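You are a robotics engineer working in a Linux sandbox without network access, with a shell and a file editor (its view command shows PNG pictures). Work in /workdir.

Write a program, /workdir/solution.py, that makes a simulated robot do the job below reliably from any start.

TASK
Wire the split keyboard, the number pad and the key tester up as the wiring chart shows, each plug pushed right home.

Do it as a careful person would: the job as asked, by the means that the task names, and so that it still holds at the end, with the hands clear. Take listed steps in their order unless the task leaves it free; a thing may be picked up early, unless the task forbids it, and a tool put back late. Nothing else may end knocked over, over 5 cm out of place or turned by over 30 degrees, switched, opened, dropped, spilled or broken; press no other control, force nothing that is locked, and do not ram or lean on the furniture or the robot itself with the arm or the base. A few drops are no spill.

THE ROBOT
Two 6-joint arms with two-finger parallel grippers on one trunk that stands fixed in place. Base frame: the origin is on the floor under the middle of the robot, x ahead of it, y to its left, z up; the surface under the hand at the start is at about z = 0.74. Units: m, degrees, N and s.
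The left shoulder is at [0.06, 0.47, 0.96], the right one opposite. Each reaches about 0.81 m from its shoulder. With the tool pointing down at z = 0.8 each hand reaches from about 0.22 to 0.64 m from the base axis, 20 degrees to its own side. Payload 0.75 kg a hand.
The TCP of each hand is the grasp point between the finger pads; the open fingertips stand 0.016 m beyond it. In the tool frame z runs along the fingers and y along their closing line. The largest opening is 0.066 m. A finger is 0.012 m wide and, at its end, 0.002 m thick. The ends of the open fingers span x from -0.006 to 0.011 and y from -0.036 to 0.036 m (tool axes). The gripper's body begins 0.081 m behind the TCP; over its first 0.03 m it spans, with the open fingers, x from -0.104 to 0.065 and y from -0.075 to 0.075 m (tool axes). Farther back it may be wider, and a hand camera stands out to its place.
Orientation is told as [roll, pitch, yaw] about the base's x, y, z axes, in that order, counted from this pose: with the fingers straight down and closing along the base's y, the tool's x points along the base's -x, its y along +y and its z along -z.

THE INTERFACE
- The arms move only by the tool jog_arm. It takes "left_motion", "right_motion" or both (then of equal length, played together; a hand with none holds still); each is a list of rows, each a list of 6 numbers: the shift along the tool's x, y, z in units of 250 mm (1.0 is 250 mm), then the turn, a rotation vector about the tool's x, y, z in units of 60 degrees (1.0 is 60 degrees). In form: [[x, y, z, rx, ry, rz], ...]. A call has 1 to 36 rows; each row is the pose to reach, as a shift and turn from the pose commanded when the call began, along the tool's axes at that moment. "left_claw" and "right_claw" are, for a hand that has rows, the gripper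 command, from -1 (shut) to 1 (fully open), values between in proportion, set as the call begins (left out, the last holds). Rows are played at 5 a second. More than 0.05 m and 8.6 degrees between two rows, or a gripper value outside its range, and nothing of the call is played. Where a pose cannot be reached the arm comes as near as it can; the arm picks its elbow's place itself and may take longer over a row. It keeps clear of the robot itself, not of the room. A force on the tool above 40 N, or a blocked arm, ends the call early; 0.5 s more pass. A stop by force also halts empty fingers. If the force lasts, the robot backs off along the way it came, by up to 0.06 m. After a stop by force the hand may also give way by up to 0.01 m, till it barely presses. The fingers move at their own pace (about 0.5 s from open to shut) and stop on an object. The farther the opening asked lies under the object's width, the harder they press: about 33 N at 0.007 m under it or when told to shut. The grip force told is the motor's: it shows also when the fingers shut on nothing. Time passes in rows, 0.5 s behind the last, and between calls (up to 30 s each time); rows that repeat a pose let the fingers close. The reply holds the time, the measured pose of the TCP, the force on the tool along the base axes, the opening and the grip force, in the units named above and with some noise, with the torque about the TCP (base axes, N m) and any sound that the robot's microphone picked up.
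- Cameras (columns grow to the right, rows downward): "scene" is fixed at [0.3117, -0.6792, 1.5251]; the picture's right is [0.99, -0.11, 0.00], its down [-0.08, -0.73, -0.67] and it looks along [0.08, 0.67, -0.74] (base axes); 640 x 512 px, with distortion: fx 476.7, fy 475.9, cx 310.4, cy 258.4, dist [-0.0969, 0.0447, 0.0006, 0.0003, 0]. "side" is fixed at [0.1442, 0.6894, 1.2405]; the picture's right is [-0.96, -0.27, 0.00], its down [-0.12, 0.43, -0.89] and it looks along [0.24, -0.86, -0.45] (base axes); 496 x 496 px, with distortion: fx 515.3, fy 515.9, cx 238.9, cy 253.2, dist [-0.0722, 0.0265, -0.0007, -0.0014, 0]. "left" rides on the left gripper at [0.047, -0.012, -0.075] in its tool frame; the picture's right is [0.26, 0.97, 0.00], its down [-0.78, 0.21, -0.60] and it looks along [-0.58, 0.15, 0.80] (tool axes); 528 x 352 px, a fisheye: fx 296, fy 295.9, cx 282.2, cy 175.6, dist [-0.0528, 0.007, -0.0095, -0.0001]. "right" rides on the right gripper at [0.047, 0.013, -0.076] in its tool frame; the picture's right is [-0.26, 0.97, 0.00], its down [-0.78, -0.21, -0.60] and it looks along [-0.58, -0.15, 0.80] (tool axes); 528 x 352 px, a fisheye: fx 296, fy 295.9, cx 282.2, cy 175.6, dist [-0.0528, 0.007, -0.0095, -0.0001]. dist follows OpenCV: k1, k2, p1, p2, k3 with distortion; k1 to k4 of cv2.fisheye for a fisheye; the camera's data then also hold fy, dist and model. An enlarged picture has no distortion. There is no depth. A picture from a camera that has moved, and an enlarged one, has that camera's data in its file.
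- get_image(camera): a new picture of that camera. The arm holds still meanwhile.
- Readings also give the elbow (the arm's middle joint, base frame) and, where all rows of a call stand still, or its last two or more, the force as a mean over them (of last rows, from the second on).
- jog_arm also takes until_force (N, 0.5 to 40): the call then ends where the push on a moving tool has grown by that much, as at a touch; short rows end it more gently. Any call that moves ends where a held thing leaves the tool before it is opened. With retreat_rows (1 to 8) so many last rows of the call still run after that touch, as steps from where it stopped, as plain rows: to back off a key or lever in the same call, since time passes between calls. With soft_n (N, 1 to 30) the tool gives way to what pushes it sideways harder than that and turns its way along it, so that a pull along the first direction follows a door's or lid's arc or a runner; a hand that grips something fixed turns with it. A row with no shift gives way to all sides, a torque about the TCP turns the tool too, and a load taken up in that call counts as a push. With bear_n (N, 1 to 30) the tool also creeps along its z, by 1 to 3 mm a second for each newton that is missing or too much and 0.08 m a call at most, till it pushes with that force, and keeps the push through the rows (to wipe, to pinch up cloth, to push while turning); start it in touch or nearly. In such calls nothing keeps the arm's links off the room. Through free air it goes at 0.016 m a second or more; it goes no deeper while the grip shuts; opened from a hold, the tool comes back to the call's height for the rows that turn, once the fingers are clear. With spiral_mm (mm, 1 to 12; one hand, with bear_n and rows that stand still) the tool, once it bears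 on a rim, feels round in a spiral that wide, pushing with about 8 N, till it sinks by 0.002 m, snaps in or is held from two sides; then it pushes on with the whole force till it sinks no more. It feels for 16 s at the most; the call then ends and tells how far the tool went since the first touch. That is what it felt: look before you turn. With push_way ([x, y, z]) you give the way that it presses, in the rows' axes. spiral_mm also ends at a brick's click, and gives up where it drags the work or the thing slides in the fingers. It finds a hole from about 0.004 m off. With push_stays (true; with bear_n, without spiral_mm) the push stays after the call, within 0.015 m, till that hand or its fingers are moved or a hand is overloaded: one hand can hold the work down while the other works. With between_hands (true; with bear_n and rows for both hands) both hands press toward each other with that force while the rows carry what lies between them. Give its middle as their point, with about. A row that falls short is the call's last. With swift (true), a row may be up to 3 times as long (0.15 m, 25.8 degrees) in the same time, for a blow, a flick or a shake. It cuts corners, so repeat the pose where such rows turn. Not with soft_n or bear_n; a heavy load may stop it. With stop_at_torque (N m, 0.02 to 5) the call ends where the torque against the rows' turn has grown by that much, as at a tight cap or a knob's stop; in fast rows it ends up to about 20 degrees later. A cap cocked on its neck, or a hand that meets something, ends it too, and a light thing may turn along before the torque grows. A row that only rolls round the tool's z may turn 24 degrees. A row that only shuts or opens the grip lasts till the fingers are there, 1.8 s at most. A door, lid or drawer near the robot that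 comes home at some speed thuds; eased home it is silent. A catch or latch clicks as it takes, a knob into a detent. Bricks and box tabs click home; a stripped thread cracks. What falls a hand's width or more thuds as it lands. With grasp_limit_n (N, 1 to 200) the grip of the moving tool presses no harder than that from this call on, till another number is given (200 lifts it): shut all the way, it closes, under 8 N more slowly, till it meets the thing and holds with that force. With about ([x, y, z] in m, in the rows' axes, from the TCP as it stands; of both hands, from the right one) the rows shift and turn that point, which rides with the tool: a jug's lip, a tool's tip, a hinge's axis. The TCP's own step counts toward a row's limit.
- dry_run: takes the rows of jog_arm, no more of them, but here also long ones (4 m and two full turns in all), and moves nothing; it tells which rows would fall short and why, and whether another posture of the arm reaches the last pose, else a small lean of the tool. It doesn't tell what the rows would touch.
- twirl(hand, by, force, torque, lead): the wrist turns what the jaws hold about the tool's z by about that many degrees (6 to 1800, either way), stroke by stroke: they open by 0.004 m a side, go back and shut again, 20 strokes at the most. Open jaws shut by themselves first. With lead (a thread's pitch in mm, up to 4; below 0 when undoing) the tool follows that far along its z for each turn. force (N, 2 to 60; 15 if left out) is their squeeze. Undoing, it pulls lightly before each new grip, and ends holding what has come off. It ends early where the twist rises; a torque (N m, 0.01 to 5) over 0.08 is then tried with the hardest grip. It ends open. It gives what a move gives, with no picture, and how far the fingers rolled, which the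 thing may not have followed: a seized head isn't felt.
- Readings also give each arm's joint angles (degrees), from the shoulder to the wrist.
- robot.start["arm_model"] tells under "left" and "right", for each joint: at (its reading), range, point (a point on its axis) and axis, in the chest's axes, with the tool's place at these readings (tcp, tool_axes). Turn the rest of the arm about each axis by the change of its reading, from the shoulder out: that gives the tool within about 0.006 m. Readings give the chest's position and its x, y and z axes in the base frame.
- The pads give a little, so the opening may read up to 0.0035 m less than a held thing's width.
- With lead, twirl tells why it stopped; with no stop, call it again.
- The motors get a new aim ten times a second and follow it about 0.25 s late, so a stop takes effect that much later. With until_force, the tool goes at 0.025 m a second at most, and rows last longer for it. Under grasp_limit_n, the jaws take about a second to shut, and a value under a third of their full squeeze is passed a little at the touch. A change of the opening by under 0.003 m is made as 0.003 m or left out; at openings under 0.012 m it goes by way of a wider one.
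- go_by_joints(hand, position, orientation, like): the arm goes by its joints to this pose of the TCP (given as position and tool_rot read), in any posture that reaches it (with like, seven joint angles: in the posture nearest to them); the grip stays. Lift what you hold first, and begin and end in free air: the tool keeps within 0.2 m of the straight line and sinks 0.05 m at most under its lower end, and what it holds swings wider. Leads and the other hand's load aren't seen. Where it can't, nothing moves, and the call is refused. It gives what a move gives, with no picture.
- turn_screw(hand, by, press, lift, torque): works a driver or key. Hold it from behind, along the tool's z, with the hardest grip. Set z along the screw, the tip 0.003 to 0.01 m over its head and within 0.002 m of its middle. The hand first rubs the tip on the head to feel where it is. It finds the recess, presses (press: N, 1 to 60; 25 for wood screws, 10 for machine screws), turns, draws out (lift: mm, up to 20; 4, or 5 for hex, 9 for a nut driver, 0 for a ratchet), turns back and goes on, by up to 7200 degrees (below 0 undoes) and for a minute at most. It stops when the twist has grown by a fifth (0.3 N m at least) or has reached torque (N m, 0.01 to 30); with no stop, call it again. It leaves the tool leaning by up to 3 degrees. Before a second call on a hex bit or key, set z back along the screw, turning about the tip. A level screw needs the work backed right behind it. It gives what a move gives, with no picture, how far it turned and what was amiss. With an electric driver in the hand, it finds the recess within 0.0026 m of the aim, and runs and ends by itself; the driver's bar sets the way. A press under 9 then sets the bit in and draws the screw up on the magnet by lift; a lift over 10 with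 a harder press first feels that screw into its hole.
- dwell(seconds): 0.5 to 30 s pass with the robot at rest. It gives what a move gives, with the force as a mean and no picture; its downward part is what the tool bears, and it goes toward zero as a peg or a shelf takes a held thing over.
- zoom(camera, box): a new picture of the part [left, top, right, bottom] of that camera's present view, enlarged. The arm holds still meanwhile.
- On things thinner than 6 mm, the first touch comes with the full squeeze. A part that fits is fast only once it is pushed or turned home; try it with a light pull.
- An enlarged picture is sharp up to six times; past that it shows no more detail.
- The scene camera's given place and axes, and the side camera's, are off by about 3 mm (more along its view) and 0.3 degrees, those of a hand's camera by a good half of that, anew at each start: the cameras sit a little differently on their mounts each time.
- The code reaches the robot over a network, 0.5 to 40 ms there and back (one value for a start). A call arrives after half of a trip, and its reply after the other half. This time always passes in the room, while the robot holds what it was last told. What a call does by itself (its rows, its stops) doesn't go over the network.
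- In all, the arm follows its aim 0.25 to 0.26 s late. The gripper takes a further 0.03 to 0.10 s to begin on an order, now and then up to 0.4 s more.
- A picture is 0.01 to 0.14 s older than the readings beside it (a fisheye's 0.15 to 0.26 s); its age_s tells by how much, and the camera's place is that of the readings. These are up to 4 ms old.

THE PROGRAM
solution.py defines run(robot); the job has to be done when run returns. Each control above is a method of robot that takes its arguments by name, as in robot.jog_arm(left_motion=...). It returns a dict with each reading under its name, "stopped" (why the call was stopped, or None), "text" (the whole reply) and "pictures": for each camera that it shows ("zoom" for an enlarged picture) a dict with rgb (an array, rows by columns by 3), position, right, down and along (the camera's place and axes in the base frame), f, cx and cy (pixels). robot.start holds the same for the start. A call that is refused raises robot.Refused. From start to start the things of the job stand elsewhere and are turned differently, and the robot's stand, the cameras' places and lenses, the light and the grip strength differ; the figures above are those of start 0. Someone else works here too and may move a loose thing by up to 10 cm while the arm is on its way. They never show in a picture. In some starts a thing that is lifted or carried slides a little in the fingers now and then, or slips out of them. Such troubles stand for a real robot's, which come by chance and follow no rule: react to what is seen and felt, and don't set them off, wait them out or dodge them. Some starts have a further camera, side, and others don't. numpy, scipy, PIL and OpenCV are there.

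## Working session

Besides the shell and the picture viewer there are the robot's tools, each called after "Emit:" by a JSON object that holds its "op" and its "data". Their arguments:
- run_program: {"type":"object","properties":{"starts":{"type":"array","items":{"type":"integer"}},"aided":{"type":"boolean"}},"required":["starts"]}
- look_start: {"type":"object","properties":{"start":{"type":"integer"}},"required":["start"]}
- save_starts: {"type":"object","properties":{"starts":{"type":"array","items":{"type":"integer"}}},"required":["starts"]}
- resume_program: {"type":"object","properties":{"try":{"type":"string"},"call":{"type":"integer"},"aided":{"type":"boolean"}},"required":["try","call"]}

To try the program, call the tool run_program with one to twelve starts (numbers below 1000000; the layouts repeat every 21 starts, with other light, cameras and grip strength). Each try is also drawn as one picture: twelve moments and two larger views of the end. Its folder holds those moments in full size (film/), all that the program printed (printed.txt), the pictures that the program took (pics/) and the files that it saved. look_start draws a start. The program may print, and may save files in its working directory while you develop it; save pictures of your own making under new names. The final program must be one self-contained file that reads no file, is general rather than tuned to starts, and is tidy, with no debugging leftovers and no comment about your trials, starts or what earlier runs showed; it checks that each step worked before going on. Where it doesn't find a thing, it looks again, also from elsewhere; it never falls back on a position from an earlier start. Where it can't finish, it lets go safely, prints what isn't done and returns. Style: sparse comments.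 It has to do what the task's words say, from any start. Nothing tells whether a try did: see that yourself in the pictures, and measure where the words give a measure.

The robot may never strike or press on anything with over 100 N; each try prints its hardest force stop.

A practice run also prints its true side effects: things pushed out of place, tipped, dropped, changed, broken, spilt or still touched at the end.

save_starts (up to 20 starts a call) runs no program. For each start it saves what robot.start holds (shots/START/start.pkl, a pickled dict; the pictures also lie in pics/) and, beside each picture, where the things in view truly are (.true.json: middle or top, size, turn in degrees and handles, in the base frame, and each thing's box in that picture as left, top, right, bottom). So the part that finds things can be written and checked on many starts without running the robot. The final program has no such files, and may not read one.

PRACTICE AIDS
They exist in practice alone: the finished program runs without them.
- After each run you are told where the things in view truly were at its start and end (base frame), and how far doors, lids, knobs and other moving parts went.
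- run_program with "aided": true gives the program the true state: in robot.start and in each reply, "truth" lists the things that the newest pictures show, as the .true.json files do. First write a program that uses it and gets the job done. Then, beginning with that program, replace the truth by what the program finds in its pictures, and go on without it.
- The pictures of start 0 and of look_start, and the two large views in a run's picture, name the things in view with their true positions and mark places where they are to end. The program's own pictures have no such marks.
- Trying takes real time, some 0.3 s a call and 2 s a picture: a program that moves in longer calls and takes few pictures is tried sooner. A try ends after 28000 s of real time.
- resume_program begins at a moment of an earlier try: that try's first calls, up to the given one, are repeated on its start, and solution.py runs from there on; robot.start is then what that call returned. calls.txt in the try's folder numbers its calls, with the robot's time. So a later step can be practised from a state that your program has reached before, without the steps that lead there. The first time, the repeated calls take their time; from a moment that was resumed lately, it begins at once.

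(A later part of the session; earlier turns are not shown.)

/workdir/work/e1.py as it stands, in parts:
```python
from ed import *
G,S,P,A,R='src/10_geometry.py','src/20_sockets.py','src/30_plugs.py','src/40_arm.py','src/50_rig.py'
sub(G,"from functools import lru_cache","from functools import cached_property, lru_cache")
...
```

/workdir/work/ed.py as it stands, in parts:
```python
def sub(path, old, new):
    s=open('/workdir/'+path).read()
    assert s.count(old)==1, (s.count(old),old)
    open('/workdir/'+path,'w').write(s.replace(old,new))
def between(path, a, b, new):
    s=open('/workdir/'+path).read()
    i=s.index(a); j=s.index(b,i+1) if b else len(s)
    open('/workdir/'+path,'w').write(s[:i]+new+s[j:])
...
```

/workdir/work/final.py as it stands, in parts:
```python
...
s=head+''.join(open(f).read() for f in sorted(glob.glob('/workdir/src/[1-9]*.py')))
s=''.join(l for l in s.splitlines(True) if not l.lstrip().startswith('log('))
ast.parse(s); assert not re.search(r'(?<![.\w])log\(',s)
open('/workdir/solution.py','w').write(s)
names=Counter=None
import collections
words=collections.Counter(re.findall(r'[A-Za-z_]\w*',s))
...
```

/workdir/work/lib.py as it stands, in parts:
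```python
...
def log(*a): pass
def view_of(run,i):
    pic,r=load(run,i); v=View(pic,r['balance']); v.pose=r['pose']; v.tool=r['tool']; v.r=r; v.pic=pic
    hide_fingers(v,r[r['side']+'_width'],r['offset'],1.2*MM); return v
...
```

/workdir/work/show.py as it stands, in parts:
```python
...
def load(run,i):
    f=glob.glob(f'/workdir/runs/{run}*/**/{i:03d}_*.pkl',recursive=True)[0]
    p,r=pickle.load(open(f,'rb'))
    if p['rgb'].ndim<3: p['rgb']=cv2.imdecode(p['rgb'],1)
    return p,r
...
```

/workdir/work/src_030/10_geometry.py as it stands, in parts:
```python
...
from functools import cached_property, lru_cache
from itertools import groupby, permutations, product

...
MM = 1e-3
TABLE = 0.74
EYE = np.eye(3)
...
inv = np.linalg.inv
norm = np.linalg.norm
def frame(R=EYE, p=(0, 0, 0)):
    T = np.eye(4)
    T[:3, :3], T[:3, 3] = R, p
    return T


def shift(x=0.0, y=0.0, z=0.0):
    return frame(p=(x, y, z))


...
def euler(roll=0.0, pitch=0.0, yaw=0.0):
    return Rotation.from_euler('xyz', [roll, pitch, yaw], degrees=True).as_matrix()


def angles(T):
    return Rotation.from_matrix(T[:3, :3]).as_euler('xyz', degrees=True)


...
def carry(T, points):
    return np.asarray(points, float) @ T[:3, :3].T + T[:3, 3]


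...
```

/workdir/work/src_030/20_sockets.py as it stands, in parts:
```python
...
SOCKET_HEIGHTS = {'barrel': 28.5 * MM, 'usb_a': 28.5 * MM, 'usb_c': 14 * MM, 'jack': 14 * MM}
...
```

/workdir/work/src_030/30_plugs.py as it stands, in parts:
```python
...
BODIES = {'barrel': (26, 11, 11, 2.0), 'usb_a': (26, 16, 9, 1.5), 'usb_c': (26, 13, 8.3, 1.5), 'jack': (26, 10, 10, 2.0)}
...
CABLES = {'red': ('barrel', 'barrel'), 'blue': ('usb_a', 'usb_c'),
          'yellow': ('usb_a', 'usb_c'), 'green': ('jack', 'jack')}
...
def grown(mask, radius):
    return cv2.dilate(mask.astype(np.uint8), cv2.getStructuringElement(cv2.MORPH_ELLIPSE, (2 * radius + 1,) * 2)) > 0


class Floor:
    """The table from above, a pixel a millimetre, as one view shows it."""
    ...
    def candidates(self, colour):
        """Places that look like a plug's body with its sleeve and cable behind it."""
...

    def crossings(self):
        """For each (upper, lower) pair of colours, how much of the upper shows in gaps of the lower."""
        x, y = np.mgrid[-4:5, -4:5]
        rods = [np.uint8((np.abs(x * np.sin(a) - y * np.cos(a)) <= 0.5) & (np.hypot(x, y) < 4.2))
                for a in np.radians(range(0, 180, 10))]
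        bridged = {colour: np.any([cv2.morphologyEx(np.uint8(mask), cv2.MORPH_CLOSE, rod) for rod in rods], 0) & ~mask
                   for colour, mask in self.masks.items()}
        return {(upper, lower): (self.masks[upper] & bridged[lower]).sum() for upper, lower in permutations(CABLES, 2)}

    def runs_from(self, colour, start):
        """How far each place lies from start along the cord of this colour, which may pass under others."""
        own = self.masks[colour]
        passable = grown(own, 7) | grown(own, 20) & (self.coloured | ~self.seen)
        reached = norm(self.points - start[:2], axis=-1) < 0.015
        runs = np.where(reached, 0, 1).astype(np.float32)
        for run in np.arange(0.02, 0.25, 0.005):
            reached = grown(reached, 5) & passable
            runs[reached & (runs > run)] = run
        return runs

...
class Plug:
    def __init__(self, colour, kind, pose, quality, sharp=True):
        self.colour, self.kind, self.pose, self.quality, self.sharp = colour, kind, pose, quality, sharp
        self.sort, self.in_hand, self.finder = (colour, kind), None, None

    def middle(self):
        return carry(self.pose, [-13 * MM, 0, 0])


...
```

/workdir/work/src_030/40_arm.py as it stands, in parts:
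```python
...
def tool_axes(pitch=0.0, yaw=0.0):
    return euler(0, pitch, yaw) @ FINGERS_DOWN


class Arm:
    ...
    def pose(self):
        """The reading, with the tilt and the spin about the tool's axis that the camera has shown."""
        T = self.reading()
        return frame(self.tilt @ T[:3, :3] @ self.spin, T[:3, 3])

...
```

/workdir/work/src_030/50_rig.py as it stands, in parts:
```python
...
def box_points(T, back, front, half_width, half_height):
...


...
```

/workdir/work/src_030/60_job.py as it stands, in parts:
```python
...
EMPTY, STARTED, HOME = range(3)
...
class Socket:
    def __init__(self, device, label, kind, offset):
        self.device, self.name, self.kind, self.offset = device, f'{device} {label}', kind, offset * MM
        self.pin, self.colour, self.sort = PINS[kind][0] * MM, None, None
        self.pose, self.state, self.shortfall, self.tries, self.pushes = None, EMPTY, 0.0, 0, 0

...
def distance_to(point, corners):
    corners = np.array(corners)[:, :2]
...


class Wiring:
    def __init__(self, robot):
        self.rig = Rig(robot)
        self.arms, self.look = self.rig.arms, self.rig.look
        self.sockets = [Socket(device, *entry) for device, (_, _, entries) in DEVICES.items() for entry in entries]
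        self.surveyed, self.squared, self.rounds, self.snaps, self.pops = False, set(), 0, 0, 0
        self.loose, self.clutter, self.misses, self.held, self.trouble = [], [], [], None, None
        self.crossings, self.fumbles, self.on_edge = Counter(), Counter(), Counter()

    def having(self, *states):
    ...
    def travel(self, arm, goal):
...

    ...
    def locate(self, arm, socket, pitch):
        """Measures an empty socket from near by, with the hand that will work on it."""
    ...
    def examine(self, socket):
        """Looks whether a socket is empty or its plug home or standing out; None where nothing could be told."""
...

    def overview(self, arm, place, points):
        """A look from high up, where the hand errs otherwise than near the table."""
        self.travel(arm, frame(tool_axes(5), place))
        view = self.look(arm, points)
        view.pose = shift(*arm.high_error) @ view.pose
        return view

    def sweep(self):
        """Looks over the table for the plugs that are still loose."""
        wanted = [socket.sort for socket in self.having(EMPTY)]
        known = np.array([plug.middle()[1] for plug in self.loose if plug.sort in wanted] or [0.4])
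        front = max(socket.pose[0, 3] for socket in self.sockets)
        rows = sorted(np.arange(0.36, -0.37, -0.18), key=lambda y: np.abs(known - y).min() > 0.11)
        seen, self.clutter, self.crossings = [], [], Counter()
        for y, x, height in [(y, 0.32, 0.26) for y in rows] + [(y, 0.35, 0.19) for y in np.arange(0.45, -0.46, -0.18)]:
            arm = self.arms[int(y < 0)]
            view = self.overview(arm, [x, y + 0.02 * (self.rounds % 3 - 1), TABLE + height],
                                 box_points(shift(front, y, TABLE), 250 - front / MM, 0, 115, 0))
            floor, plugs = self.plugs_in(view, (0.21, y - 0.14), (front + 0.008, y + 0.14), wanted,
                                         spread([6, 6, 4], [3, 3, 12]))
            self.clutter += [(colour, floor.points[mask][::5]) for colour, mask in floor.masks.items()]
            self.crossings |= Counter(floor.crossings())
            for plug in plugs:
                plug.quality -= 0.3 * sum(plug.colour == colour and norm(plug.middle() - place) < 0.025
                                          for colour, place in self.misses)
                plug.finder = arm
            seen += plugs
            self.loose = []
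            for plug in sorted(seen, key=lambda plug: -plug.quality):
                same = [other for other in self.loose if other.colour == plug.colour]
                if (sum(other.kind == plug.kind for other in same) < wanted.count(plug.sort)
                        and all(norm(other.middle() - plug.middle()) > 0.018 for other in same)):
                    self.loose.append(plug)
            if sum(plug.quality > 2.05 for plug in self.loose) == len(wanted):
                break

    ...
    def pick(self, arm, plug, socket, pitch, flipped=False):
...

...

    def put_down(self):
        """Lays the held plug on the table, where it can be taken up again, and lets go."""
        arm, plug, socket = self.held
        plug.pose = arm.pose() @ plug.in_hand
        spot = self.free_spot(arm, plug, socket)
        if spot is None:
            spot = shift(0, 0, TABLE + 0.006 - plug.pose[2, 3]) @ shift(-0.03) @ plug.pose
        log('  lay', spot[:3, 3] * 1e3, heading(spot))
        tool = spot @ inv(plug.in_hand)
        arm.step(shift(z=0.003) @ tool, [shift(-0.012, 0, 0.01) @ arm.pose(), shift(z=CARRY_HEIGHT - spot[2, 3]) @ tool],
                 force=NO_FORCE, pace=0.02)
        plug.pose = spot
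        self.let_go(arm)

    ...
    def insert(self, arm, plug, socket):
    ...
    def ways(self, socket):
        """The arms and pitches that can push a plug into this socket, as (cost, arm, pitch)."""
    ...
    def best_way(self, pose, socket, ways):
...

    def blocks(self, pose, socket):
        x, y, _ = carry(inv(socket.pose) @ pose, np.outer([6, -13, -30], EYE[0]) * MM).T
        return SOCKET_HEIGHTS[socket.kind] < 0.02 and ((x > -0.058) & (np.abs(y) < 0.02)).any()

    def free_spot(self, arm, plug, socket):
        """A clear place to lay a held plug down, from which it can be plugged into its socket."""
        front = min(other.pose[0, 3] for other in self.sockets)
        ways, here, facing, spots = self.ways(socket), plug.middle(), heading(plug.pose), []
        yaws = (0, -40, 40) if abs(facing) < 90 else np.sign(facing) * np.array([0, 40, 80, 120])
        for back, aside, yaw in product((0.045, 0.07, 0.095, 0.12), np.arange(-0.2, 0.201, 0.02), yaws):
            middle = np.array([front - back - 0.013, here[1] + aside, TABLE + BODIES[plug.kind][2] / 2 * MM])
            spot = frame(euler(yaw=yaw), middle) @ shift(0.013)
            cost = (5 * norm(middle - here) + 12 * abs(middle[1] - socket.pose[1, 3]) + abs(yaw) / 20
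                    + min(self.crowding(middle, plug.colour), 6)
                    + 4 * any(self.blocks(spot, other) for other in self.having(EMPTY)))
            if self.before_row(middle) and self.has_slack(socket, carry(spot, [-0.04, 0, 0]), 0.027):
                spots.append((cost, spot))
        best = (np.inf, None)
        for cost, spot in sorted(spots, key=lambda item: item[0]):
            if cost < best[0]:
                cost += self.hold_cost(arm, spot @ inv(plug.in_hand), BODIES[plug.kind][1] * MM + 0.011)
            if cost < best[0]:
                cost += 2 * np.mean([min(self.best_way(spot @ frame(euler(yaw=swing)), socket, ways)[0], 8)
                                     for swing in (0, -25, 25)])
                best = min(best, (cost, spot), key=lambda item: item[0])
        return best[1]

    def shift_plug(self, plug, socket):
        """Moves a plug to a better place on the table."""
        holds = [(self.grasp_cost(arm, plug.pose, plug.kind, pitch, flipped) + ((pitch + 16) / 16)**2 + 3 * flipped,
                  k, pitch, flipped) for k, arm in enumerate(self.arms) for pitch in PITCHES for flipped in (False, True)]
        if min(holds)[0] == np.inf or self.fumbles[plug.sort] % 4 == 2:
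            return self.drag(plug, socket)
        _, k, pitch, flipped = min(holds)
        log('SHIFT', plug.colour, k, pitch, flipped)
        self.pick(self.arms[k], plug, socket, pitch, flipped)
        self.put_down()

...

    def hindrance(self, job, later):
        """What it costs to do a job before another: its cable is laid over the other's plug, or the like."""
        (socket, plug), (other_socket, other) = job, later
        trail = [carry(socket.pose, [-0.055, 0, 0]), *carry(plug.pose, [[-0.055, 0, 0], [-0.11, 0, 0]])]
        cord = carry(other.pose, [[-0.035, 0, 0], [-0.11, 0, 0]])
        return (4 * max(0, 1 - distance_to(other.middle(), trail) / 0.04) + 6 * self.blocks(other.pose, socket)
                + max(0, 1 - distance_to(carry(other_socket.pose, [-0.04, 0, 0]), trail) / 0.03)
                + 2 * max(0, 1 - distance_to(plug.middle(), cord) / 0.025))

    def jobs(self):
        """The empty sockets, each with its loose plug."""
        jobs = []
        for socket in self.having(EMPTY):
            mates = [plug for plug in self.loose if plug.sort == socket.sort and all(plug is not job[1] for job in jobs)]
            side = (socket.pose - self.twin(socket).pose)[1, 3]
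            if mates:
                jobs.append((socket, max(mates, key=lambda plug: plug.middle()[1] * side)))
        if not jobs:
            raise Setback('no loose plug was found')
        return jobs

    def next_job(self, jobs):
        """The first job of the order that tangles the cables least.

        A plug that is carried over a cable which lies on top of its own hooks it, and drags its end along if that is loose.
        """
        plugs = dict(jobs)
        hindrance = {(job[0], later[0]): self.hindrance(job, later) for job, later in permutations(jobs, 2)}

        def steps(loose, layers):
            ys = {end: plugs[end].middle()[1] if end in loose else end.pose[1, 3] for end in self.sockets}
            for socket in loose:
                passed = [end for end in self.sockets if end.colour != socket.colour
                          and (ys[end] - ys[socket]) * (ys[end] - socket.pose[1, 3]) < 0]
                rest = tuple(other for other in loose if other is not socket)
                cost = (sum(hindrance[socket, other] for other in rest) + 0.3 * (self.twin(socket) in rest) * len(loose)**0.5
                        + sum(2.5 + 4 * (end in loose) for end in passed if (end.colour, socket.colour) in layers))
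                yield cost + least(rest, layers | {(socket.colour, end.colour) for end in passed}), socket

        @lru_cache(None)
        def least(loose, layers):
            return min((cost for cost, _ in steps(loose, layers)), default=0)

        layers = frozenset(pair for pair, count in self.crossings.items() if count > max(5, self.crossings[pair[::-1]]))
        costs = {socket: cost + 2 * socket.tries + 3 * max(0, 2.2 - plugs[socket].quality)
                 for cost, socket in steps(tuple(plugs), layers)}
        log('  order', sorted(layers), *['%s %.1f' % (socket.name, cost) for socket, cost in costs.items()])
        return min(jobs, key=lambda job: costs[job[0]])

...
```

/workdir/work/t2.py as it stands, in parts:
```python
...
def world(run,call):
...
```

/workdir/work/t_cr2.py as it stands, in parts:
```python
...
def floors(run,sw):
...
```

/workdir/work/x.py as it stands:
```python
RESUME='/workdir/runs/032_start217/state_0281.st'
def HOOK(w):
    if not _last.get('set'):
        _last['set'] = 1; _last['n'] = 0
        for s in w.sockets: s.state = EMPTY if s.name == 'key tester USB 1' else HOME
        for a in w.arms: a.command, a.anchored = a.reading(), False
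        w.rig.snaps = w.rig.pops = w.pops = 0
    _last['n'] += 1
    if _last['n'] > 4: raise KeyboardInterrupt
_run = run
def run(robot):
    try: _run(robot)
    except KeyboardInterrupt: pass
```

View /workdir/work/v.jpg

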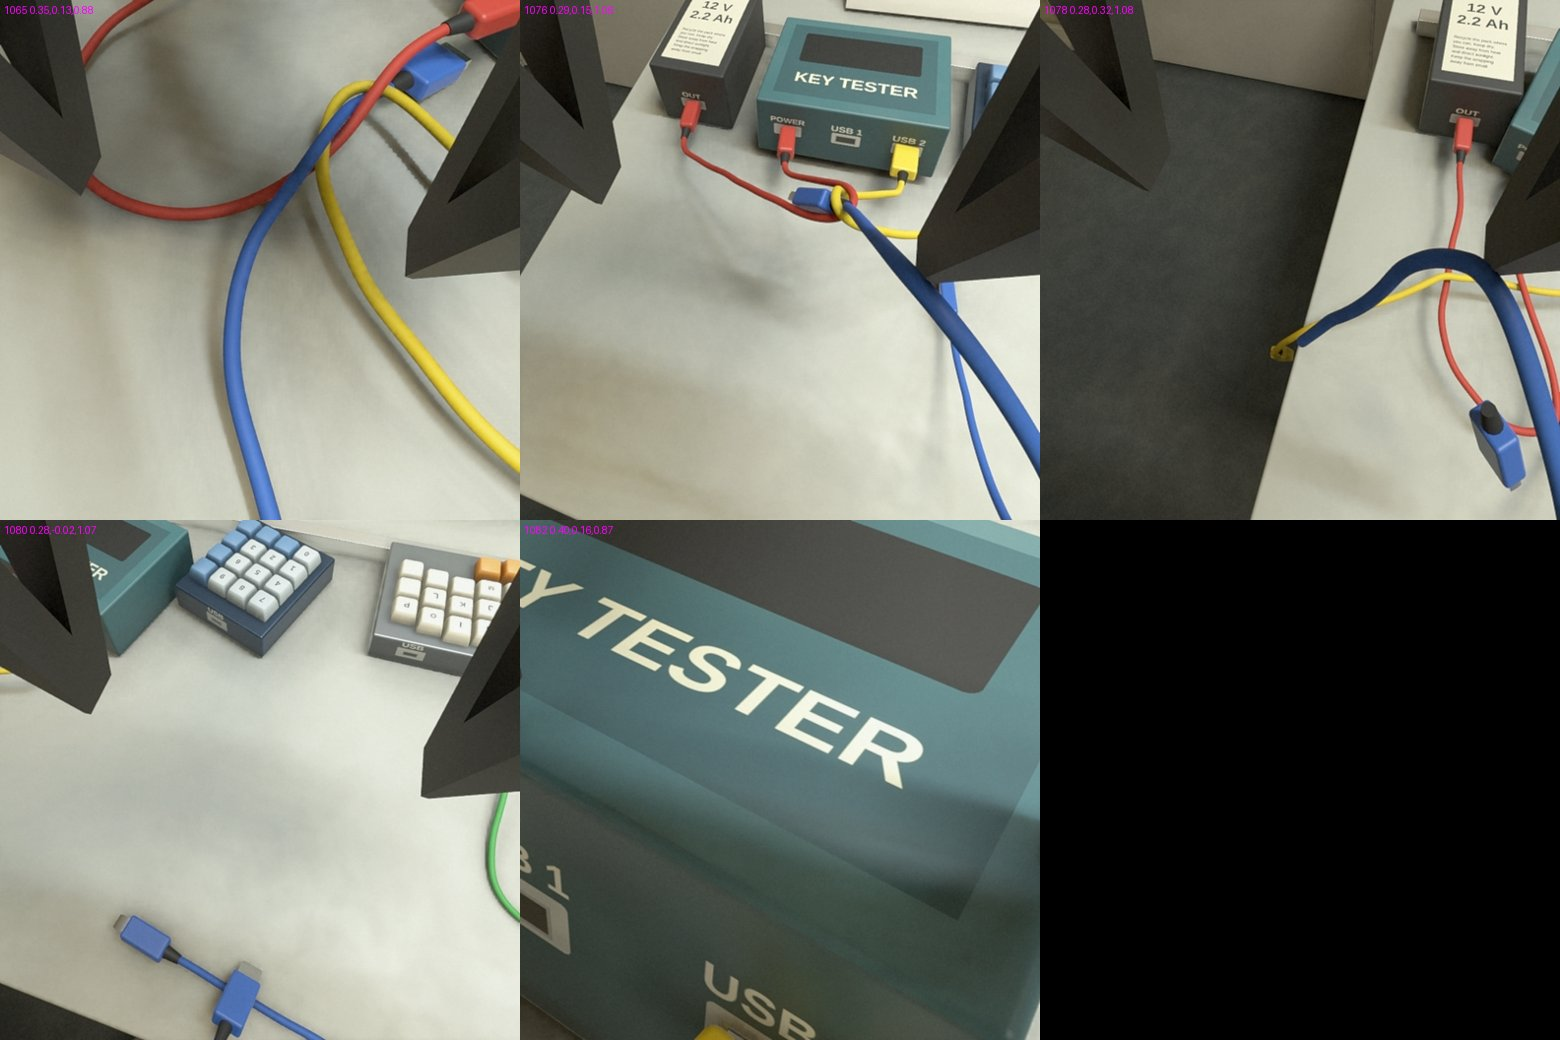

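```bash
cd /workdir
cat > /tmp/e.py <<'E'
import sys; sys.path.insert(0,'/workdir/work')
from ed import *
G='src/10_geometry.py'; P='src/30_plugs.py'
sub(G,"from itertools import groupby, permutations, product","from heapq import heappop, heappush\nfrom itertools import combinations, count, groupby, product")
between(P,"    def crossings(self):","    def runs_from",'''    def crossings(self):
        """The (upper, lower) pairs of colours, once for each place where the upper cuts the lower in two."""
        for pair in combinations(CABLES, 2):
            a, b = (self.masks[colour] for colour in pair)
            covered = grown(self.coloured & ~a & ~b | self.black | ~self.seen, 1)
            number, contacts = cv2.connectedComponents(np.uint8(grown(grown(a, 2) & grown(b, 2), 7)))
            for near in (contacts == k for k in range(1, number)):
                labels = [cv2.connectedComponents(np.uint8((own | covered) & near))[1][own & near] for own in (a, b)]
                pieces = [(np.bincount(own) >= 8).sum() for own in labels]
                if min(pieces) == 1 < max(pieces):
                    yield pair if pieces[0] == 1 else pair[::-1]

''')
sub(P,"        self.sort, self.in_hand, self.finder = (colour, kind), None, None\n","        self.sort, self.in_hand, self.finder, self.marks = (colour, kind), None, None, {}\n        self.lane = self.middle()[1]\n")

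sub(J,"self.pose, self.state, self.shortfall, self.tries, self.pushes = None, EMPTY, 0.0, 0, 0","self.pose, self.state, self.shortfall, self.tries, self.pushes, self.detours = None, EMPTY, 0.0, 0, 0, 0")
sub(J,"class Wiring:\n",'''def blocks(pose, socket):
    x, y, _ = carry(inv(socket.pose) @ pose, np.outer([6, -13, -30], EYE[0]) * MM).T
    return SOCKET_HEIGHTS[socket.kind] < 0.02 and ((x > -0.058) & (np.abs(y) < 0.02)).any()


class Order:
    """Finds the moves that tangle the cables least. The cables' ends lie side by side, each in a lane along the row.

    Where the ends of two cables alternate, a plug of the lower cable would hook the upper one if it were carried over it.
    So a plug of the upper cable is laid aside first, unless its own way to its socket parts the two.
    """

    def __init__(self, sockets, jobs):
        self.sockets, self.start = sockets, tuple(dict(jobs).get(socket) for socket in sockets)
        self.seats = [Plug(*socket.sort, socket.pose, 3) for socket in sockets]
        self.ends = {colour: [k for k, socket in enumerate(sockets) if socket.colour == colour] for colour in CABLES}
        self.front = min(socket.pose[0, 3] for socket in sockets)
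        ends = [plug or seat for plug, seat in zip(self.start, self.seats)]
        for (_, plug), colour in product(jobs, CABLES):
            for k, twin in (self.ends[colour], self.ends[colour][::-1]) if colour != plug.colour else ():
                self.keep_side(plug, ends[k], ends[twin])
        self.woven = [pair for pair in combinations(CABLES, 2) if self.alternate(self.lanes(self.start), pair)
                      and any(plug.colour in pair for _, plug in jobs)]

    @staticmethod
    def keep_side(plug, end, twin):
        """Puts a plug's lane on that side of an end further ahead on which it lies of that end's cord."""
        x, y, _ = plug.middle()
        marks = plug.marks.get(end.colour, np.zeros((0, 2)))
        cord = min(marks[np.abs(marks[:, 0] - x) < 0.003, 1], key=lambda y: abs(y - end.lane), default=np.inf)
        if end.middle()[0] > x + 0.02 and abs(cord - end.lane) < min(0.08, abs(cord - twin.lane)):
            if (y - cord) * (plug.lane - end.lane) < 0:
                plug.lane = end.lane + np.sign(y - cord) * MM

    def lanes(self, plugs):
        return [(plug or seat).lane for plug, seat in zip(plugs, self.seats)]

    def alternate(self, lanes, pair):
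        return sum(lanes[a] < lanes[b] for a in self.ends[pair[0]] for b in self.ends[pair[1]]) % 2

    def overlap(self, lanes, pair):
        """The middle of the stretch that two alternating cables share."""
        return np.median([lanes[k] for colour in pair for k in self.ends[colour]])

    @lru_cache(None)
    def trail(self, plug, goal):
        """Where the cord will run once a plug is at a goal."""
        head = carry(goal.pose, np.outer([-55] if goal in self.seats else [-13, -55], EYE[0]) * MM)
        tail = carry(plug.pose, np.outer([-55, -110, -150], EYE[0]) * MM)
        return np.vstack([head, *tail[tail[:, 0] < head[-1, 0] - 0.02][:2], head[-1] - [0.02, 0, 0]][:max(len(head) + 1, 1 + (
            tail[:, 0] < head[-1, 0] - 0.02).sum())])

    @lru_cache(None)
    def hindrance(self, k, plug, goal, j, other):
        """What it costs to move a plug before another: its cable is laid over the other plug, or the like."""
        trail, cord = self.trail(plug, goal), carry(other.pose, [[-0.035, 0, 0], [-0.11, 0, 0]])
        return (4 * max(0, 1 - distance_to(other.middle(), trail) / 0.04)
                + 6 * (goal in self.seats and blocks(other.pose, self.sockets[k]))
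                + max(0, 1 - distance_to(carry(self.seats[j].pose, [-0.04, 0, 0]), trail) / 0.03)
                + 2 * max(0, 1 - distance_to(plug.middle(), cord) / 0.025))

    @lru_cache(None)
    def clears(self, plug, goal, other):
        """Whether the cord comes to lie on the same side of another plug as its own plug does."""
        x, y, _ = other.middle()
        return (np.interp(x, *self.trail(plug, goal)[::-1, :2].T) - y) * (goal.lane - other.lane) > 0

    def move(self, plugs, layers, k, goal):
        """What it costs to carry a plug to a goal, and which cables then lie on which."""
        lanes, plug = self.lanes(plugs), plugs[k]
        cost = sum(self.hindrance(k, plug, goal, j, other) for j, other in enumerate(plugs) if other and j != k)
        passed = [j for j, lane in enumerate(lanes) if (lane - plug.lane) * (lane - goal.lane) < 0]
        for j in sorted(passed, key=lambda j: abs(lanes[j] - plug.lane)):
            pair = plug.colour, self.sockets[j].colour
            if pair[0] == pair[1]:
                cost += 3
                continue
            if not self.alternate(lanes, pair):
                cost += pair[::-1] in layers
            elif pair[::-1] in layers or (plugs[j] and not self.clears(plug, goal, plugs[j])):
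                cost += 8 + 4 * bool(plugs[j])
            lanes[k], layers = lanes[j] + 1e-6 * np.sign(goal.lane - plug.lane), layers - {pair[::-1]} | {pair}
        return cost, layers

    @lru_cache(None)
    def laid(self, plug, other, lane):
        x = max(min(plug.middle()[0], other.middle()[0] + 0.02), self.front - 0.133)
        return Plug(*plug.sort, shift(x + 0.013, lane, TABLE), plug.quality)

    def goals(self, plugs, layers, k):
        """Where a plug may go, and what that costs: into its socket, or just past a plug of a cable under its own."""
        lanes, plug = self.lanes(plugs), plugs[k]
        yield 0.3 * all(plugs[j] for j in self.ends[plug.colour]) * sum(map(bool, plugs))**0.5, self.seats[k]
        for other in filter(None, plugs if plug is self.start[k] else ()):
            pair, way = (plug.colour, other.colour), other.lane - plug.lane
            if pair in layers and {pair, pair[::-1]} & set(self.woven) and self.alternate(lanes, pair) and abs(way) < 0.15:
                room = min([0.1] + [abs(lane - other.lane) for lane in lanes if (lane - other.lane) * way > 0])
                cost = 1.5 + 8 * abs(way) + 3 * self.sockets[k].detours + 6 * max(0, 2.2 - other.quality)
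                yield cost, self.laid(plug, other, other.lane + np.sign(way) * room / 2)

    def first_move(self, layers):
        """The socket and the plug to begin with, and the shift by which that is laid aside; None if it goes right in."""
        queue, done, turn = [(0, 0, self.start, frozenset(layers), None)], set(), count(1)
        while True:
            cost, _, plugs, layers, first = heappop(queue)
            if not any(plugs):
                log('  plan %.1f' % cost, len(done), *['%s%s' % (s.name, '' if w is None else '>%d' % (w[1] * 1e3)) + ';' for s, _, w in [first]])
                return first
            if (plugs, layers) in done:
                continue
            done.add((plugs, layers))
            for k, (socket, plug) in enumerate(zip(self.sockets, plugs)):
                for fee, goal in self.goals(plugs, layers, k) if plug else ():
                    aside, (more, after) = None if goal in self.seats else goal, self.move(plugs, layers, k, goal)
                    more += 0 if first else 2 * socket.tries + 3 * max(0, 2.2 - plug.quality)
                    heappush(queue, (cost + fee + more, next(turn), plugs[:k] + (aside,) + plugs[k + 1:], after,
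                                     first or (socket, plug, aside and aside.middle() - plug.middle())))


class Wiring:
''')
between(J,"    def blocks(self, pose, socket):","    def free_spot","")
sub(J,"any(self.blocks(spot, other)","any(blocks(spot, other)")
between(J,"    def hindrance(self, job, later):","    def jobs(self)","")
E
python3 /tmp/e.py; sed -n '/def next_job/,/def advance/p' src/60_job.py | grep -n "log("; grep -n "crossings\|clutter" src/60_job.py; grep -n "count" src/*.py | head -30
```

```text
26:        log('  order', sorted(layers), *['%s %.1f' % (socket.name, cost) for socket, cost in costs.items()])
35:        log('JOB', socket.name, plug.pose[:3, 3] * 1e3, angles(plug.pose), '%.2f' % plug.quality, arm.side, pitch, '%.1f' % cost, len(blockers))
188:        self.loose, self.clutter, self.misses, self.held, self.trouble = [], [], [], None, None
189:        self.crossings, self.fumbles, self.on_edge = Counter(), Counter(), Counter()
457:        seen, self.clutter, self.crossings = [], [], Counter()
464:            self.clutter += [(colour, floor.points[mask][::5]) for colour, mask in floor.masks.items()]
465:            self.crossings |= Counter(floor.crossings())
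595:                   for other, marks in self.clutter) / 12
951:        layers = frozenset(pair for pair, count in self.crossings.items() if count > max(5, self.crossings[pair[::-1]]))
src/10_geometry.py:5:from itertools import combinations, count, groupby, product
src/20_sockets.py:15:def rectangle(size, counts):
src/20_sockets.py:19:            p, n = np.zeros((2, counts[1 - axis], 2))
src/20_sockets.py:100:        count = cv2.matchTemplate(seen, window, cv2.TM_CCORR) + 1e-3
src/20_sockets.py:101:        mean = cv2.matchTemplate(image, window, cv2.TM_CCORR) / count
src/20_sockets.py:102:        variance = cv2.matchTemplate(image**2, window, cv2.TM_CCORR) / count - mean**2
src/20_sockets.py:105:            lit = cv2.matchTemplate(seen, pattern, cv2.TM_CCORR) / count
src/20_sockets.py:106:            both = cv2.matchTemplate(image, pattern, cv2.TM_CCORR) / count
src/20_sockets.py:108:            best = np.maximum(best, score * (count > least * window.sum()))
src/30_plugs.py:172:                pieces = [(np.bincount(own) >= 8).sum() for own in labels]
src/35_chart.py:17:    return next((row for row, count in votes.items() if count >= max(4, 0.8 * sum(votes.values()))), None)
src/40_arm.py:96:            count = int(max(norm(step[:3]) / pace, np.degrees(norm(step[3:])) / 7)) + 1
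src/40_arm.py:97:            path += [stepped(start, step * (k + 1) / count) for k in range(count)]
src/60_job.py:165:        queue, done, turn = [(0, 0, self.start, frozenset(layers), None)], set(), count(1)
src/60_job.py:474:                if (sum(other.kind == plug.kind for other in same) < wanted.count(plug.sort)
src/60_job.py:593:        """How much cable lies about a place; that of the given colour counts less."""
src/60_job.py:951:        layers = frozenset(pair for pair, count in self.crossings.items() if count > max(5, self.crossings[pair[::-1]]))
```

```bash
cd /workdir && cat > /tmp/e.py <<'E'
import sys; sys.path.insert(0,'/workdir/work')
from ed import *
G='src/10_geometry.py'; P='src/30_plugs.py'
sub(G,"combinations, count, groupby","combinations, groupby")
between(J,"        tail = carry(plug.pose, np.outer([-55, -110, -150]","    @lru_cache(None)\n    def hindrance",'''        tail = carry(plug.pose, np.outer([-55, -110], EYE[0]) * MM)
        tail[:, 0] = np.minimum(tail[:, 0], head[-1, 0] - [0.04, 0.08])
        return np.vstack([head, tail])

''')
between(J,"    def first_move(self, layers):","class Wiring:",'''    def best(self, layers):
        """The cheapest moves that end with all plugs in: (socket, plug, shift by which it is laid aside or None)."""
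        queue, done, turn = [(0, 0, self.start, frozenset(layers), [])], set(), 0
        while True:
            cost, _, plugs, layers, moves = heappop(queue)
            if not any(plugs):
                log('  plan %.1f' % cost, len(done), ' '.join(s.colour[0] + s.name[-1] * (s.colour == 'red') + s.kind[-1] * ('usb' in s.kind) + s.name[0] * (s.colour == 'green') + ('' if w is None else '>%d' % (w[1] * 1e3)) for s, _, w in moves))
                return moves
            if (plugs, layers) in done:
                continue
            done.add((plugs, layers))
            for k, (socket, plug) in enumerate(zip(self.sockets, plugs)):
                for fee, goal in self.goals(plugs, layers, k) if plug else ():
                    aside, (more, after) = None if goal in self.seats else goal, self.move(plugs, layers, k, goal)
                    more += 0 if moves else 2 * socket.tries + 3 * max(0, 2.2 - plug.quality)
                    move, turn = (socket, plug, aside and aside.middle() - plug.middle()), turn + 1
                    heappush(queue, (cost + fee + more, turn, plugs[:k] + (aside,) + plugs[k + 1:], after, moves + [move]))


''')
sub(J,"self.crossings, self.fumbles, self.on_edge = Counter(), Counter(), Counter()","self.crossings, self.layers, self.fumbles, self.on_edge = Counter(), set(), Counter(), Counter()")
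sub(J,'''            self.clutter += [(colour, floor.points[mask][::5]) for colour, mask in floor.masks.items()]
            self.crossings |= Counter(floor.crossings())
''','''            marks = {colour: floor.points[mask][::5] for colour, mask in floor.masks.items()}
            self.clutter += marks.items()
            self.crossings.update(floor.crossings())
''')
sub(J,"plug.finder = arm\n","plug.finder, plug.marks = arm, marks\n")
sub(J,'''    def overview(self, arm, place, points):
        """A look from high up, where the hand errs otherwise than near the table."""
        self.travel(arm, frame(tool_axes(5), place))''','''    def overview(self, arm, place, points, pitch=5):
        """A look from high up, where the hand errs otherwise than near the table."""
        self.travel(arm, frame(tool_axes(pitch), place))''')
between(J,"    def next_job(self, jobs):","    def advance",'''    def next_move(self, jobs):
        """Sees which cable lies on top where two are woven, if need be nearer to the robot, and plans from there."""
        order = Order(self.sockets, jobs)
        for pair in order.woven:
            if self.crossings[pair] == self.crossings[pair[::-1]]:
                y = order.overlap(pair)
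                view = self.overview(self.arms[int(y < 0)], [0.31, y, TABLE + 0.24],
                                     box_points(shift(0.3, y, TABLE), -120, 120, 110, 0), 20)
                self.crossings.update(Floor(view, (0.16, y - 0.15), (0.46, y + 0.15), TABLE + 4 * MM).crossings())
        for pair, count in self.crossings.items():
            if count > self.crossings[pair[::-1]]:
                self.layers = self.layers - {pair[::-1]} | {pair}
        log('  order', ' '.join(a[0] + '>' + b[0] for a, b in sorted(self.layers)), 'woven', ' '.join(a[0] + b[0] for a, b in order.woven), np.array(order.lanes(order.start)) * 1e3)
        return order.best(self.layers)[0]

    def plug_next(self):
        self.sweep()
        jobs = self.jobs()
        socket, plug, aside = self.next_move(jobs)
        cost, arm, pitch = self.best_way(plug.pose, socket, self.ways(socket))
        blockers = [job for job in jobs if job[1] is not plug and blocks(job[1].pose, socket)]
        log('JOB', socket.name, plug.pose[:3, 3] * 1e3, angles(plug.pose), '%.2f' % plug.quality, arm.side, pitch, '%.1f' % cost, len(blockers))
        socket.tries += 1
        if aside is not None or blockers or cost > 6 + socket.tries or self.fumbles[plug.sort] % 4 == 2:
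            socket.detours += aside is not None
            its_socket, in_the_way = blockers[0] if blockers and aside is None else (socket, plug)
            self.shift_plug(in_the_way, its_socket, aside)
            socket.tries -= 1
            return
        self.locate(arm, socket, pitch)
        if socket.device in self.squared:
            if not self.pick(arm, plug, socket, pitch):
                return self.put_down()
            self.insert(arm, plug, socket)
            self.loose.remove(plug)
            self.examine(socket)

''')
sub(J,'''    def overlap(self, lanes, pair):
        """The middle of the stretch that two alternating cables share."""
        return np.median([lanes[k] for colour in pair for k in self.ends[colour]])''','''    def overlap(self, pair):
        """The middle of the stretch that two alternating cables share."""
        return np.median([self.lanes(self.start)[k] for colour in pair for k in self.ends[colour]])''')
sub(J,"    def shift_plug(self, plug, socket):\n        \"\"\"Moves a plug to a better place on the table.\"\"\"","    def shift_plug(self, plug, socket, aside):\n        \"\"\"Moves a plug to a better place on the table; by the shift aside, where that is given.\"\"\"")
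sub(J,'''        self.pick(self.arms[k], plug, socket, pitch, flipped)
        self.put_down()''','''        self.pick(self.arms[k], plug, socket, pitch, flipped)
        self.put_down(None if aside is None else plug.middle() + aside)''')
sub(J,"    def put_down(self):\n","    def put_down(self, wish=None):\n")
sub(J,"spot = self.free_spot(arm, plug, socket)","spot = self.free_spot(arm, plug, socket, wish)")
sub(J,'''    def free_spot(self, arm, plug, socket):
        """A clear place to lay a held plug down, from which it can be plugged into its socket."""''','''    def free_spot(self, arm, plug, socket, wish):
        """A clear place to lay a held plug down, from which it can be plugged in; in the lane of wish, if there is one."""''')
sub(J,'''        for back, aside, yaw in product((0.045, 0.07, 0.095, 0.12), np.arange(-0.2, 0.201, 0.02), yaws):
            middle = np.array([front - back - 0.013, here[1] + aside, TABLE + BODIES[plug.kind][2] / 2 * MM])
            spot = frame(euler(yaw=yaw), middle) @ shift(0.013)
            cost = (5 * norm(middle - here) + 12''','''        lanes = here[1] + np.arange(-0.2, 0.201, 0.02) if wish is None else [wish[1]]
        for back, lane, yaw in product((0.045, 0.07, 0.095, 0.12), lanes, yaws):
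            middle = np.array([front - back - 0.013, lane, TABLE + BODIES[plug.kind][2] / 2 * MM])
            spot = frame(euler(yaw=yaw), middle) @ shift(0.013)
            detour = 5 * norm(middle - here) if wish is None else 40 * abs(middle[0] - wish[0])
            cost = (detour + 12''')
E
python3 /tmp/e.py; sed -n '/def free_spot/,/def twin/p' src/60_job.py
cat > work/t_ord.py <<'E'
from t_cr2 import *
import lib,time
out=[]
lib.log=lambda *a: out.append(' '.join(str(x) for x in a))
COLS=['red','red','blue','yellow','yellow','blue','green','green']
def prep(run,sw):
    W=world(run,sw['state'])
    for s,c in zip(W.sockets,COLS):
        s.colour,s.sort,s.tries,s.detours=c,(c,s.kind),0,0
        if sw['first']: s.state=EMPTY
    F={f.pic:f for f in floors(run,sw)}
    W.loose=[]
    for c,k,P,q,pic in sw['loose']:
        p=Plug(c,k,P,q); p.marks={c:F[pic].points[m][::5] for c,m in F[pic].masks.items()}; W.loose.append(p)
    W.crossings=Counter()
    for f in F.values(): W.crossings.update(f.crossings())
    return W,F
if __name__=='__main__':
  rounds=eval(sys.argv[1])
  for fn in sorted(glob.glob('sw_*.pk'),key=lambda f:int(f[:-3].split('start')[1])%21):
    run=fn[3:-3]; S=pickle.load(open(fn,'rb'))
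    L=int(run.split("start")[1])%21
    if len(sys.argv)>2 and L not in eval(sys.argv[2]): continue
    layers=set()
    for r in rounds:
        if r>=len(S): break
        W,F=prep(run,S[r])
        t=time.time(); o=Order(W.sockets,W.jobs())
        for pair,n in W.crossings.items():
            if n>W.crossings[pair[::-1]]: layers=layers-{pair[::-1]}|{pair}
        unknown=[a[0]+b[0] for a,b in o.woven if W.crossings[a,b]==W.crossings[b,a]]
        o.best(layers)
        print(f'L{L} r{r}',' '.join(f'{a[0]}>{b[0]}{n}' for (a,b),n in W.crossings.items()),'woven',*[a[0]+b[0] for a,b in o.woven],'?',*unknown,'|',out[-1],'%.1fs'%(time.time()-t),(np.array(o.lanes(o.start))*1e3).round().astype(int).tolist() if len(sys.argv)>2 else '')
E
cd work && python3 t_ord.py "[0]"
```

```text
    def free_spot(self, arm, plug, socket, wish):
        """A clear place to lay a held plug down, from which it can be plugged in; in the lane of wish, if there is one."""
        front = min(other.pose[0, 3] for other in self.sockets)
        ways, here, facing, spots = self.ways(socket), plug.middle(), heading(plug.pose), []
        yaws = (0, -40, 40) if abs(facing) < 90 else np.sign(facing) * np.array([0, 40, 80, 120])
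        lanes = here[1] + np.arange(-0.2, 0.201, 0.02) if wish is None else [wish[1]]
        for back, lane, yaw in product((0.045, 0.07, 0.095, 0.12), lanes, yaws):
            middle = np.array([front - back - 0.013, lane, TABLE + BODIES[plug.kind][2] / 2 * MM])
            spot = frame(euler(yaw=yaw), middle) @ shift(0.013)
            detour = 5 * norm(middle - here) if wish is None else 40 * abs(middle[0] - wish[0])
            cost = (detour + 12 * abs(middle[1] - socket.pose[1, 3]) + abs(yaw) / 20
                    + min(self.crowding(middle, plug.colour), 6)
                    + 4 * any(blocks(spot, other) for other in self.having(EMPTY)))
            if self.before_row(middle) and self.has_slack(socket, carry(spot, [-0.04, 0, 0]), 0.027):
                spots.append((cost, spot))
        best = (np.inf, None)
        for cost, spot in sorted(spots, key=lambda item: item[0]):
            if cost < best[0]:
                cost += self.hold_cost(arm, spot @ inv(plug.in_hand), BODIES[plug.kind][1] * MM + 0.011)
            if cost < best[0]:
                cost += 2 * np.mean([min(self.best_way(spot @ frame(euler(yaw=swing)), socket, ways)[0], 8)
                                     for swing in (0, -25, 25)])
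                best = min(best, (cost, spot), key=lambda item: item[0])
        return best[1]

    def shift_plug(self, plug, socket, aside):
        """Moves a plug to a better place on the table; by the shift aside, where that is given."""
        holds = [(self.grasp_cost(arm, plug.pose, plug.kind, pitch, flipped) + ((pitch + 16) / 16)**2 + 3 * flipped,
                  k, pitch, flipped) for k, arm in enumerate(self.arms) for pitch in PITCHES for flipped in (False, True)]
        if min(holds)[0] == np.inf or self.fumbles[plug.sort] % 4 == 2:
            return self.drag(plug, socket)
        _, k, pitch, flipped = min(holds)
        log('SHIFT', plug.colour, k, pitch, flipped)
        self.pick(self.arms[k], plug, socket, pitch, flipped)
        self.put_down(None if aside is None else plug.middle() + aside)

    def twin(self, socket):
L0 r0 y>r1 woven ? |   plan 8.4 58 bc yc ya ba rT gm gs 0.0s 
L1 r0 r>y2 woven ry ? |   plan 7.5 243 ba bc yc rR rT ya gm gs 0.0s 
L2 r0  woven ry bg ? ry bg |   plan 17.0 135 yc ya rT rR gs gm ba bc 0.0s 
L3 r0 y>r1 woven ? |   plan 8.7 80 rT ya ba yc bc gm gs 0.0s 
L4 r0 r>y2 b>y1 woven ry ? |   plan 5.3 81 rT rR>73 rR ya bc ba yc gm gs 0.0s 
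L5 r0 g>b1 woven bg ? |   plan 5.4 241 ya yc gm>172 bc gm ba gs rT rR 0.0s 
L6 r0  woven ? |   plan 2.6 106 ya yc rT rR ba bc gm gs 0.0s 
L7 r0 b>r2 y>r1 b>y2 woven rb ry by ? |   plan 7.5 417 rT ba>109 yc ya>-88 rR ya ba bc gm gs 0.1s 
L7 r0 b>r2 y>r1 b>y1 woven rb ry by ? |   plan 7.1 416 rT ba>-101 yc ya>-88 rR ya ba bc gm gs 0.1s 
L8 r0  woven ? |   plan 2.7 71 ya ba yc bc rT rR gm gs 0.0s 
L9 r0  woven ? |   plan 2.7 53 rT rR ya ba yc bc gm gs 0.0s 
L10 r0 r>y2 woven ry ? |   plan 4.5 59 rT rR ya yc ba bc gm gs 0.0s 
L11 r0 y>b2 woven by ? |   plan 6.1 287 rT rR yc ya>-77 ba ya bc gm gs 0.0s 
L12 r0 r>y1 woven ry ? |   plan 3.2 47 rT ya rR yc ba bc gm gs 0.0s 
L13 r0 y>r1 b>g2 g>b1 woven ry ? |   plan 4.2 81 rT ya>-55 rR ya yc ba bc gm gs 0.0s 
L14 r0 b>y3 woven by ? |   plan 4.5 205 gm gs yc ya rT rR ba bc 0.0s 
L15 r0 b>g3 woven bg ? |   plan 4.8 176 ya yc rT rR gs gm ba bc 0.0s 
L16 r0 y>r2 b>g1 woven ry bg ? |   plan 6.5 358 rT yc ya>-108 rR ya ba bc gm gs 0.1s 
L17 r0 r>y2 woven ry ? |   plan 2.7 45 rT ya rR yc ba bc gm gs 0.0s 
L18 r0 r>y1 woven ry ? |   plan 2.7 46 rT ya rR yc ba bc gm gs 0.0s 
L19 r0 y>r5 woven ry ? |   plan 3.8 92 gm gs bc yc rR ba ya rT 0.0s 
L20 r0 r>y1 g>b3 woven ry ? |   plan 6.4 111 yc ya rT rR ba gm bc gs 0.0s 
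```

```bash
cd /workdir/work && python3 t_ord.py "[0]" "[0,1,2,3,4,5,7,11,13,16,19,20]" | cut -d'|' -f2; for r in 025_start105 025_start108; do awk '/ROUND 0/{f=1} /order/{exit} f' ../runs/$r/log.txt | grep -E "^pic|plug" | tail -32 | cut -c1-100 | awk '/^pic/{printf "\n%s ", $2; next} {printf "%s-%s(%s,%s) %s/%s; ", substr($2,1,1), $3, $4,$5, $(NF-1), $NF}'; echo; done
```

```text
   plan 8.4 58 bc yc ya ba rT gm gs 0.0s [161, 166, -18, 202, 104, -217, -298, -391]
   plan 7.5 243 ba bc yc rR rT ya gm gs 0.0s [396, 308, 176, 354, 255, 10, -178, -278]
   plan 17.0 135 yc ya rT rR gs gm ba bc 0.0s [229, 131, 14, 173, 72, -180, -118, -212]
   plan 8.7 80 rT ya ba yc bc gm gs 0.0s [168, 170, -15, 124, 23, -210, -252, -345]
   plan 5.3 81 rT rR>73 rR ya bc ba yc gm gs 0.0s [219, 144, 40, 168, 74, -139, -238, -336]
   plan 5.4 241 ya yc gm>172 bc gm ba gs rT rR 0.0s [283, 187, -46, 121, 31, -240, -193, -295]
   plan 7.5 417 rT ba>109 yc ya>-88 rR ya ba bc gm gs 0.1s [222, 126, 127, 174, 70, -55, -252, -357]
   plan 7.1 416 rT ba>-101 yc ya>-88 rR ya ba bc gm gs 0.1s [224, 128, 129, 176, 72, -53, -250, -355]
   plan 6.1 287 rT rR yc ya>-77 ba ya bc gm gs 0.0s [299, 203, 113, 163, 65, -77, -234, -335]
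   plan 4.2 81 rT ya>-55 rR ya yc ba bc gm gs 0.0s [284, 184, 60, 197, 101, -108, -170, -237]
   plan 6.5 358 rT yc ya>-108 rR ya ba bc gm gs 0.1s [165, 64, -36, 135, 21, -226, -190, -291]
   plan 3.8 92 gm gs bc yc rR ba ya rT 0.0s [251, 159, 83, 209, 117, -99, -151, -251]
   plan 6.4 111 yc ya rT rR ba gm bc gs 0.0s [163, 68, -78, 120, 19, -274, -158, -252]

10 
11 
12 
13 
14 
15 
16 
17 
18 
19 
20 
21 
22 
23 r-barrel([421.5,162.2) 1.71/0.92; y-usb_a([433.8,199.6) 1.77/0.96; y-usb_a([413.4,99.9) 1.52/0.53; y-usb_c([432.2,200.7) 1.77/0.65; y-usb_c([413.,101.7) 1.52/0.89; 
24 b-usb_a([385.3,-16.2) 1.70/0.93; b-usb_c([383.5,-14.8) 1.70/0.64; r-barrel([425.6,63.4) 1.79/0.98; y-usb_a([410.,98.9) 1.76/0.59; y-usb_c([411.,101.7) 1.76/1.00; 
25 b-usb_a([402.7,-218.4) 1.72/0.52; b-usb_c([403.5,-216.5) 1.72/0.93; g-jack([403.4,-294.6) 1.76/0.60; 
26 g-jack([429.4,-387.6) 1.75/0.99; g-jack([400.8,-290.) 1.14/0.97; 

9 
10 
11 
12 
13 
14 
15 
16 
17 
18 
19 
20 
21 
22 
23 r-barrel([483.2,166.9) 1.69/0.90; y-usb_a([432.9,127.1) 1.69/0.85; y-usb_c([430.7,129.1) 1.69/0.61; 
24 b-usb_a([457.9,-13.4) 1.66/0.89; b-usb_c([455.6,-12.) 1.66/0.66; r-barrel([473.1,67.8) 1.72/0.93; y-usb_a([450.3,28.2) 1.73/0.60; y-usb_a([429.2,126.) 1.68/0.99; y-usb_c([450.,26.1) 1.73/0.95; y-usb_c([427.4,122.) 1.68/0.70; 
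25 b-usb_a([483.,-205.6) 1.74/0.55; b-usb_c([484.6,-208.3) 1.74/0.91; g-jack([418.6,-247.5) 1.73/0.73; 
26 g-jack([452.4,-340.5) 1.73/0.97; 
```

```bash
cd /workdir/work && python3 - <<'E'
from t_ord import *
for run in ('025_start105','025_start108'):
    S=pickle.load(open(f'sw_{run}.pk','rb'))[0]
    print([(c[0],k,(P[:2,3]*1e3).round().tolist(),round(q,2),pic) for c,k,P,q,pic in S['loose']],[(i,y) for i,_,y in S['floors']])
    v=view_of(run,24); W,F=prep(run,S); f=F[24]
    print([(round(s,2),(T[:2,3]*1e3).round()) for s,T in f.candidates('red')], f.masks['red'].sum())
    print([(s.name,s.state) for s in W.sockets])
E
```

```text
[('y', 'usb_a', [434.0, 200.0], np.float64(2.7), 23), ('g', 'jack', [429.0, -388.0], np.float64(2.69), 26), ('b', 'usb_c', [403.0, -217.0], np.float64(2.62), 25), ('b', 'usb_a', [385.0, -16.0], np.float64(2.58), 24), ('r', 'barrel', [422.0, 162.0], np.float64(2.58), 23), ('g', 'jack', [403.0, -295.0], np.float64(2.33), 25), ('y', 'usb_c', [413.0, 102.0], np.float64(2.15), 23)] [(22, 0.36), (23, 0.18), (24, -0.09), (25, -0.18), (26, -0.36)]
[] 0
[('power pack OUT', 0), ('key tester POWER', 0), ('key tester USB 1', 0), ('key tester USB 2', 0), ('number pad USB', 0), ('main half USB', 0), ('main half LINK', 0), ('second half LINK', 0)]
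[('g', 'jack', [452.0, -340.0], np.float64(2.67), 26), ('y', 'usb_c', [450.0, 26.0], np.float64(2.63), 24), ('b', 'usb_c', [485.0, -208.0], np.float64(2.63), 25), ('r', 'barrel', [483.0, 167.0], np.float64(2.55), 23), ('b', 'usb_a', [458.0, -13.0], np.float64(2.54), 24), ('y', 'usb_a', [433.0, 127.0], np.float64(2.52), 23), ('g', 'jack', [418.0, -247.0], np.float64(2.44), 25)] [(22, 0.36), (23, 0.18), (24, -0.09), (25, -0.18), (26, -0.36)]
[] 0
[('power pack OUT', 0), ('key tester POWER', 0), ('key tester USB 1', 0), ('key tester USB 2', 0), ('number pad USB', 0), ('main half USB', 0), ('main half LINK', 0), ('second half LINK', 0)]
```

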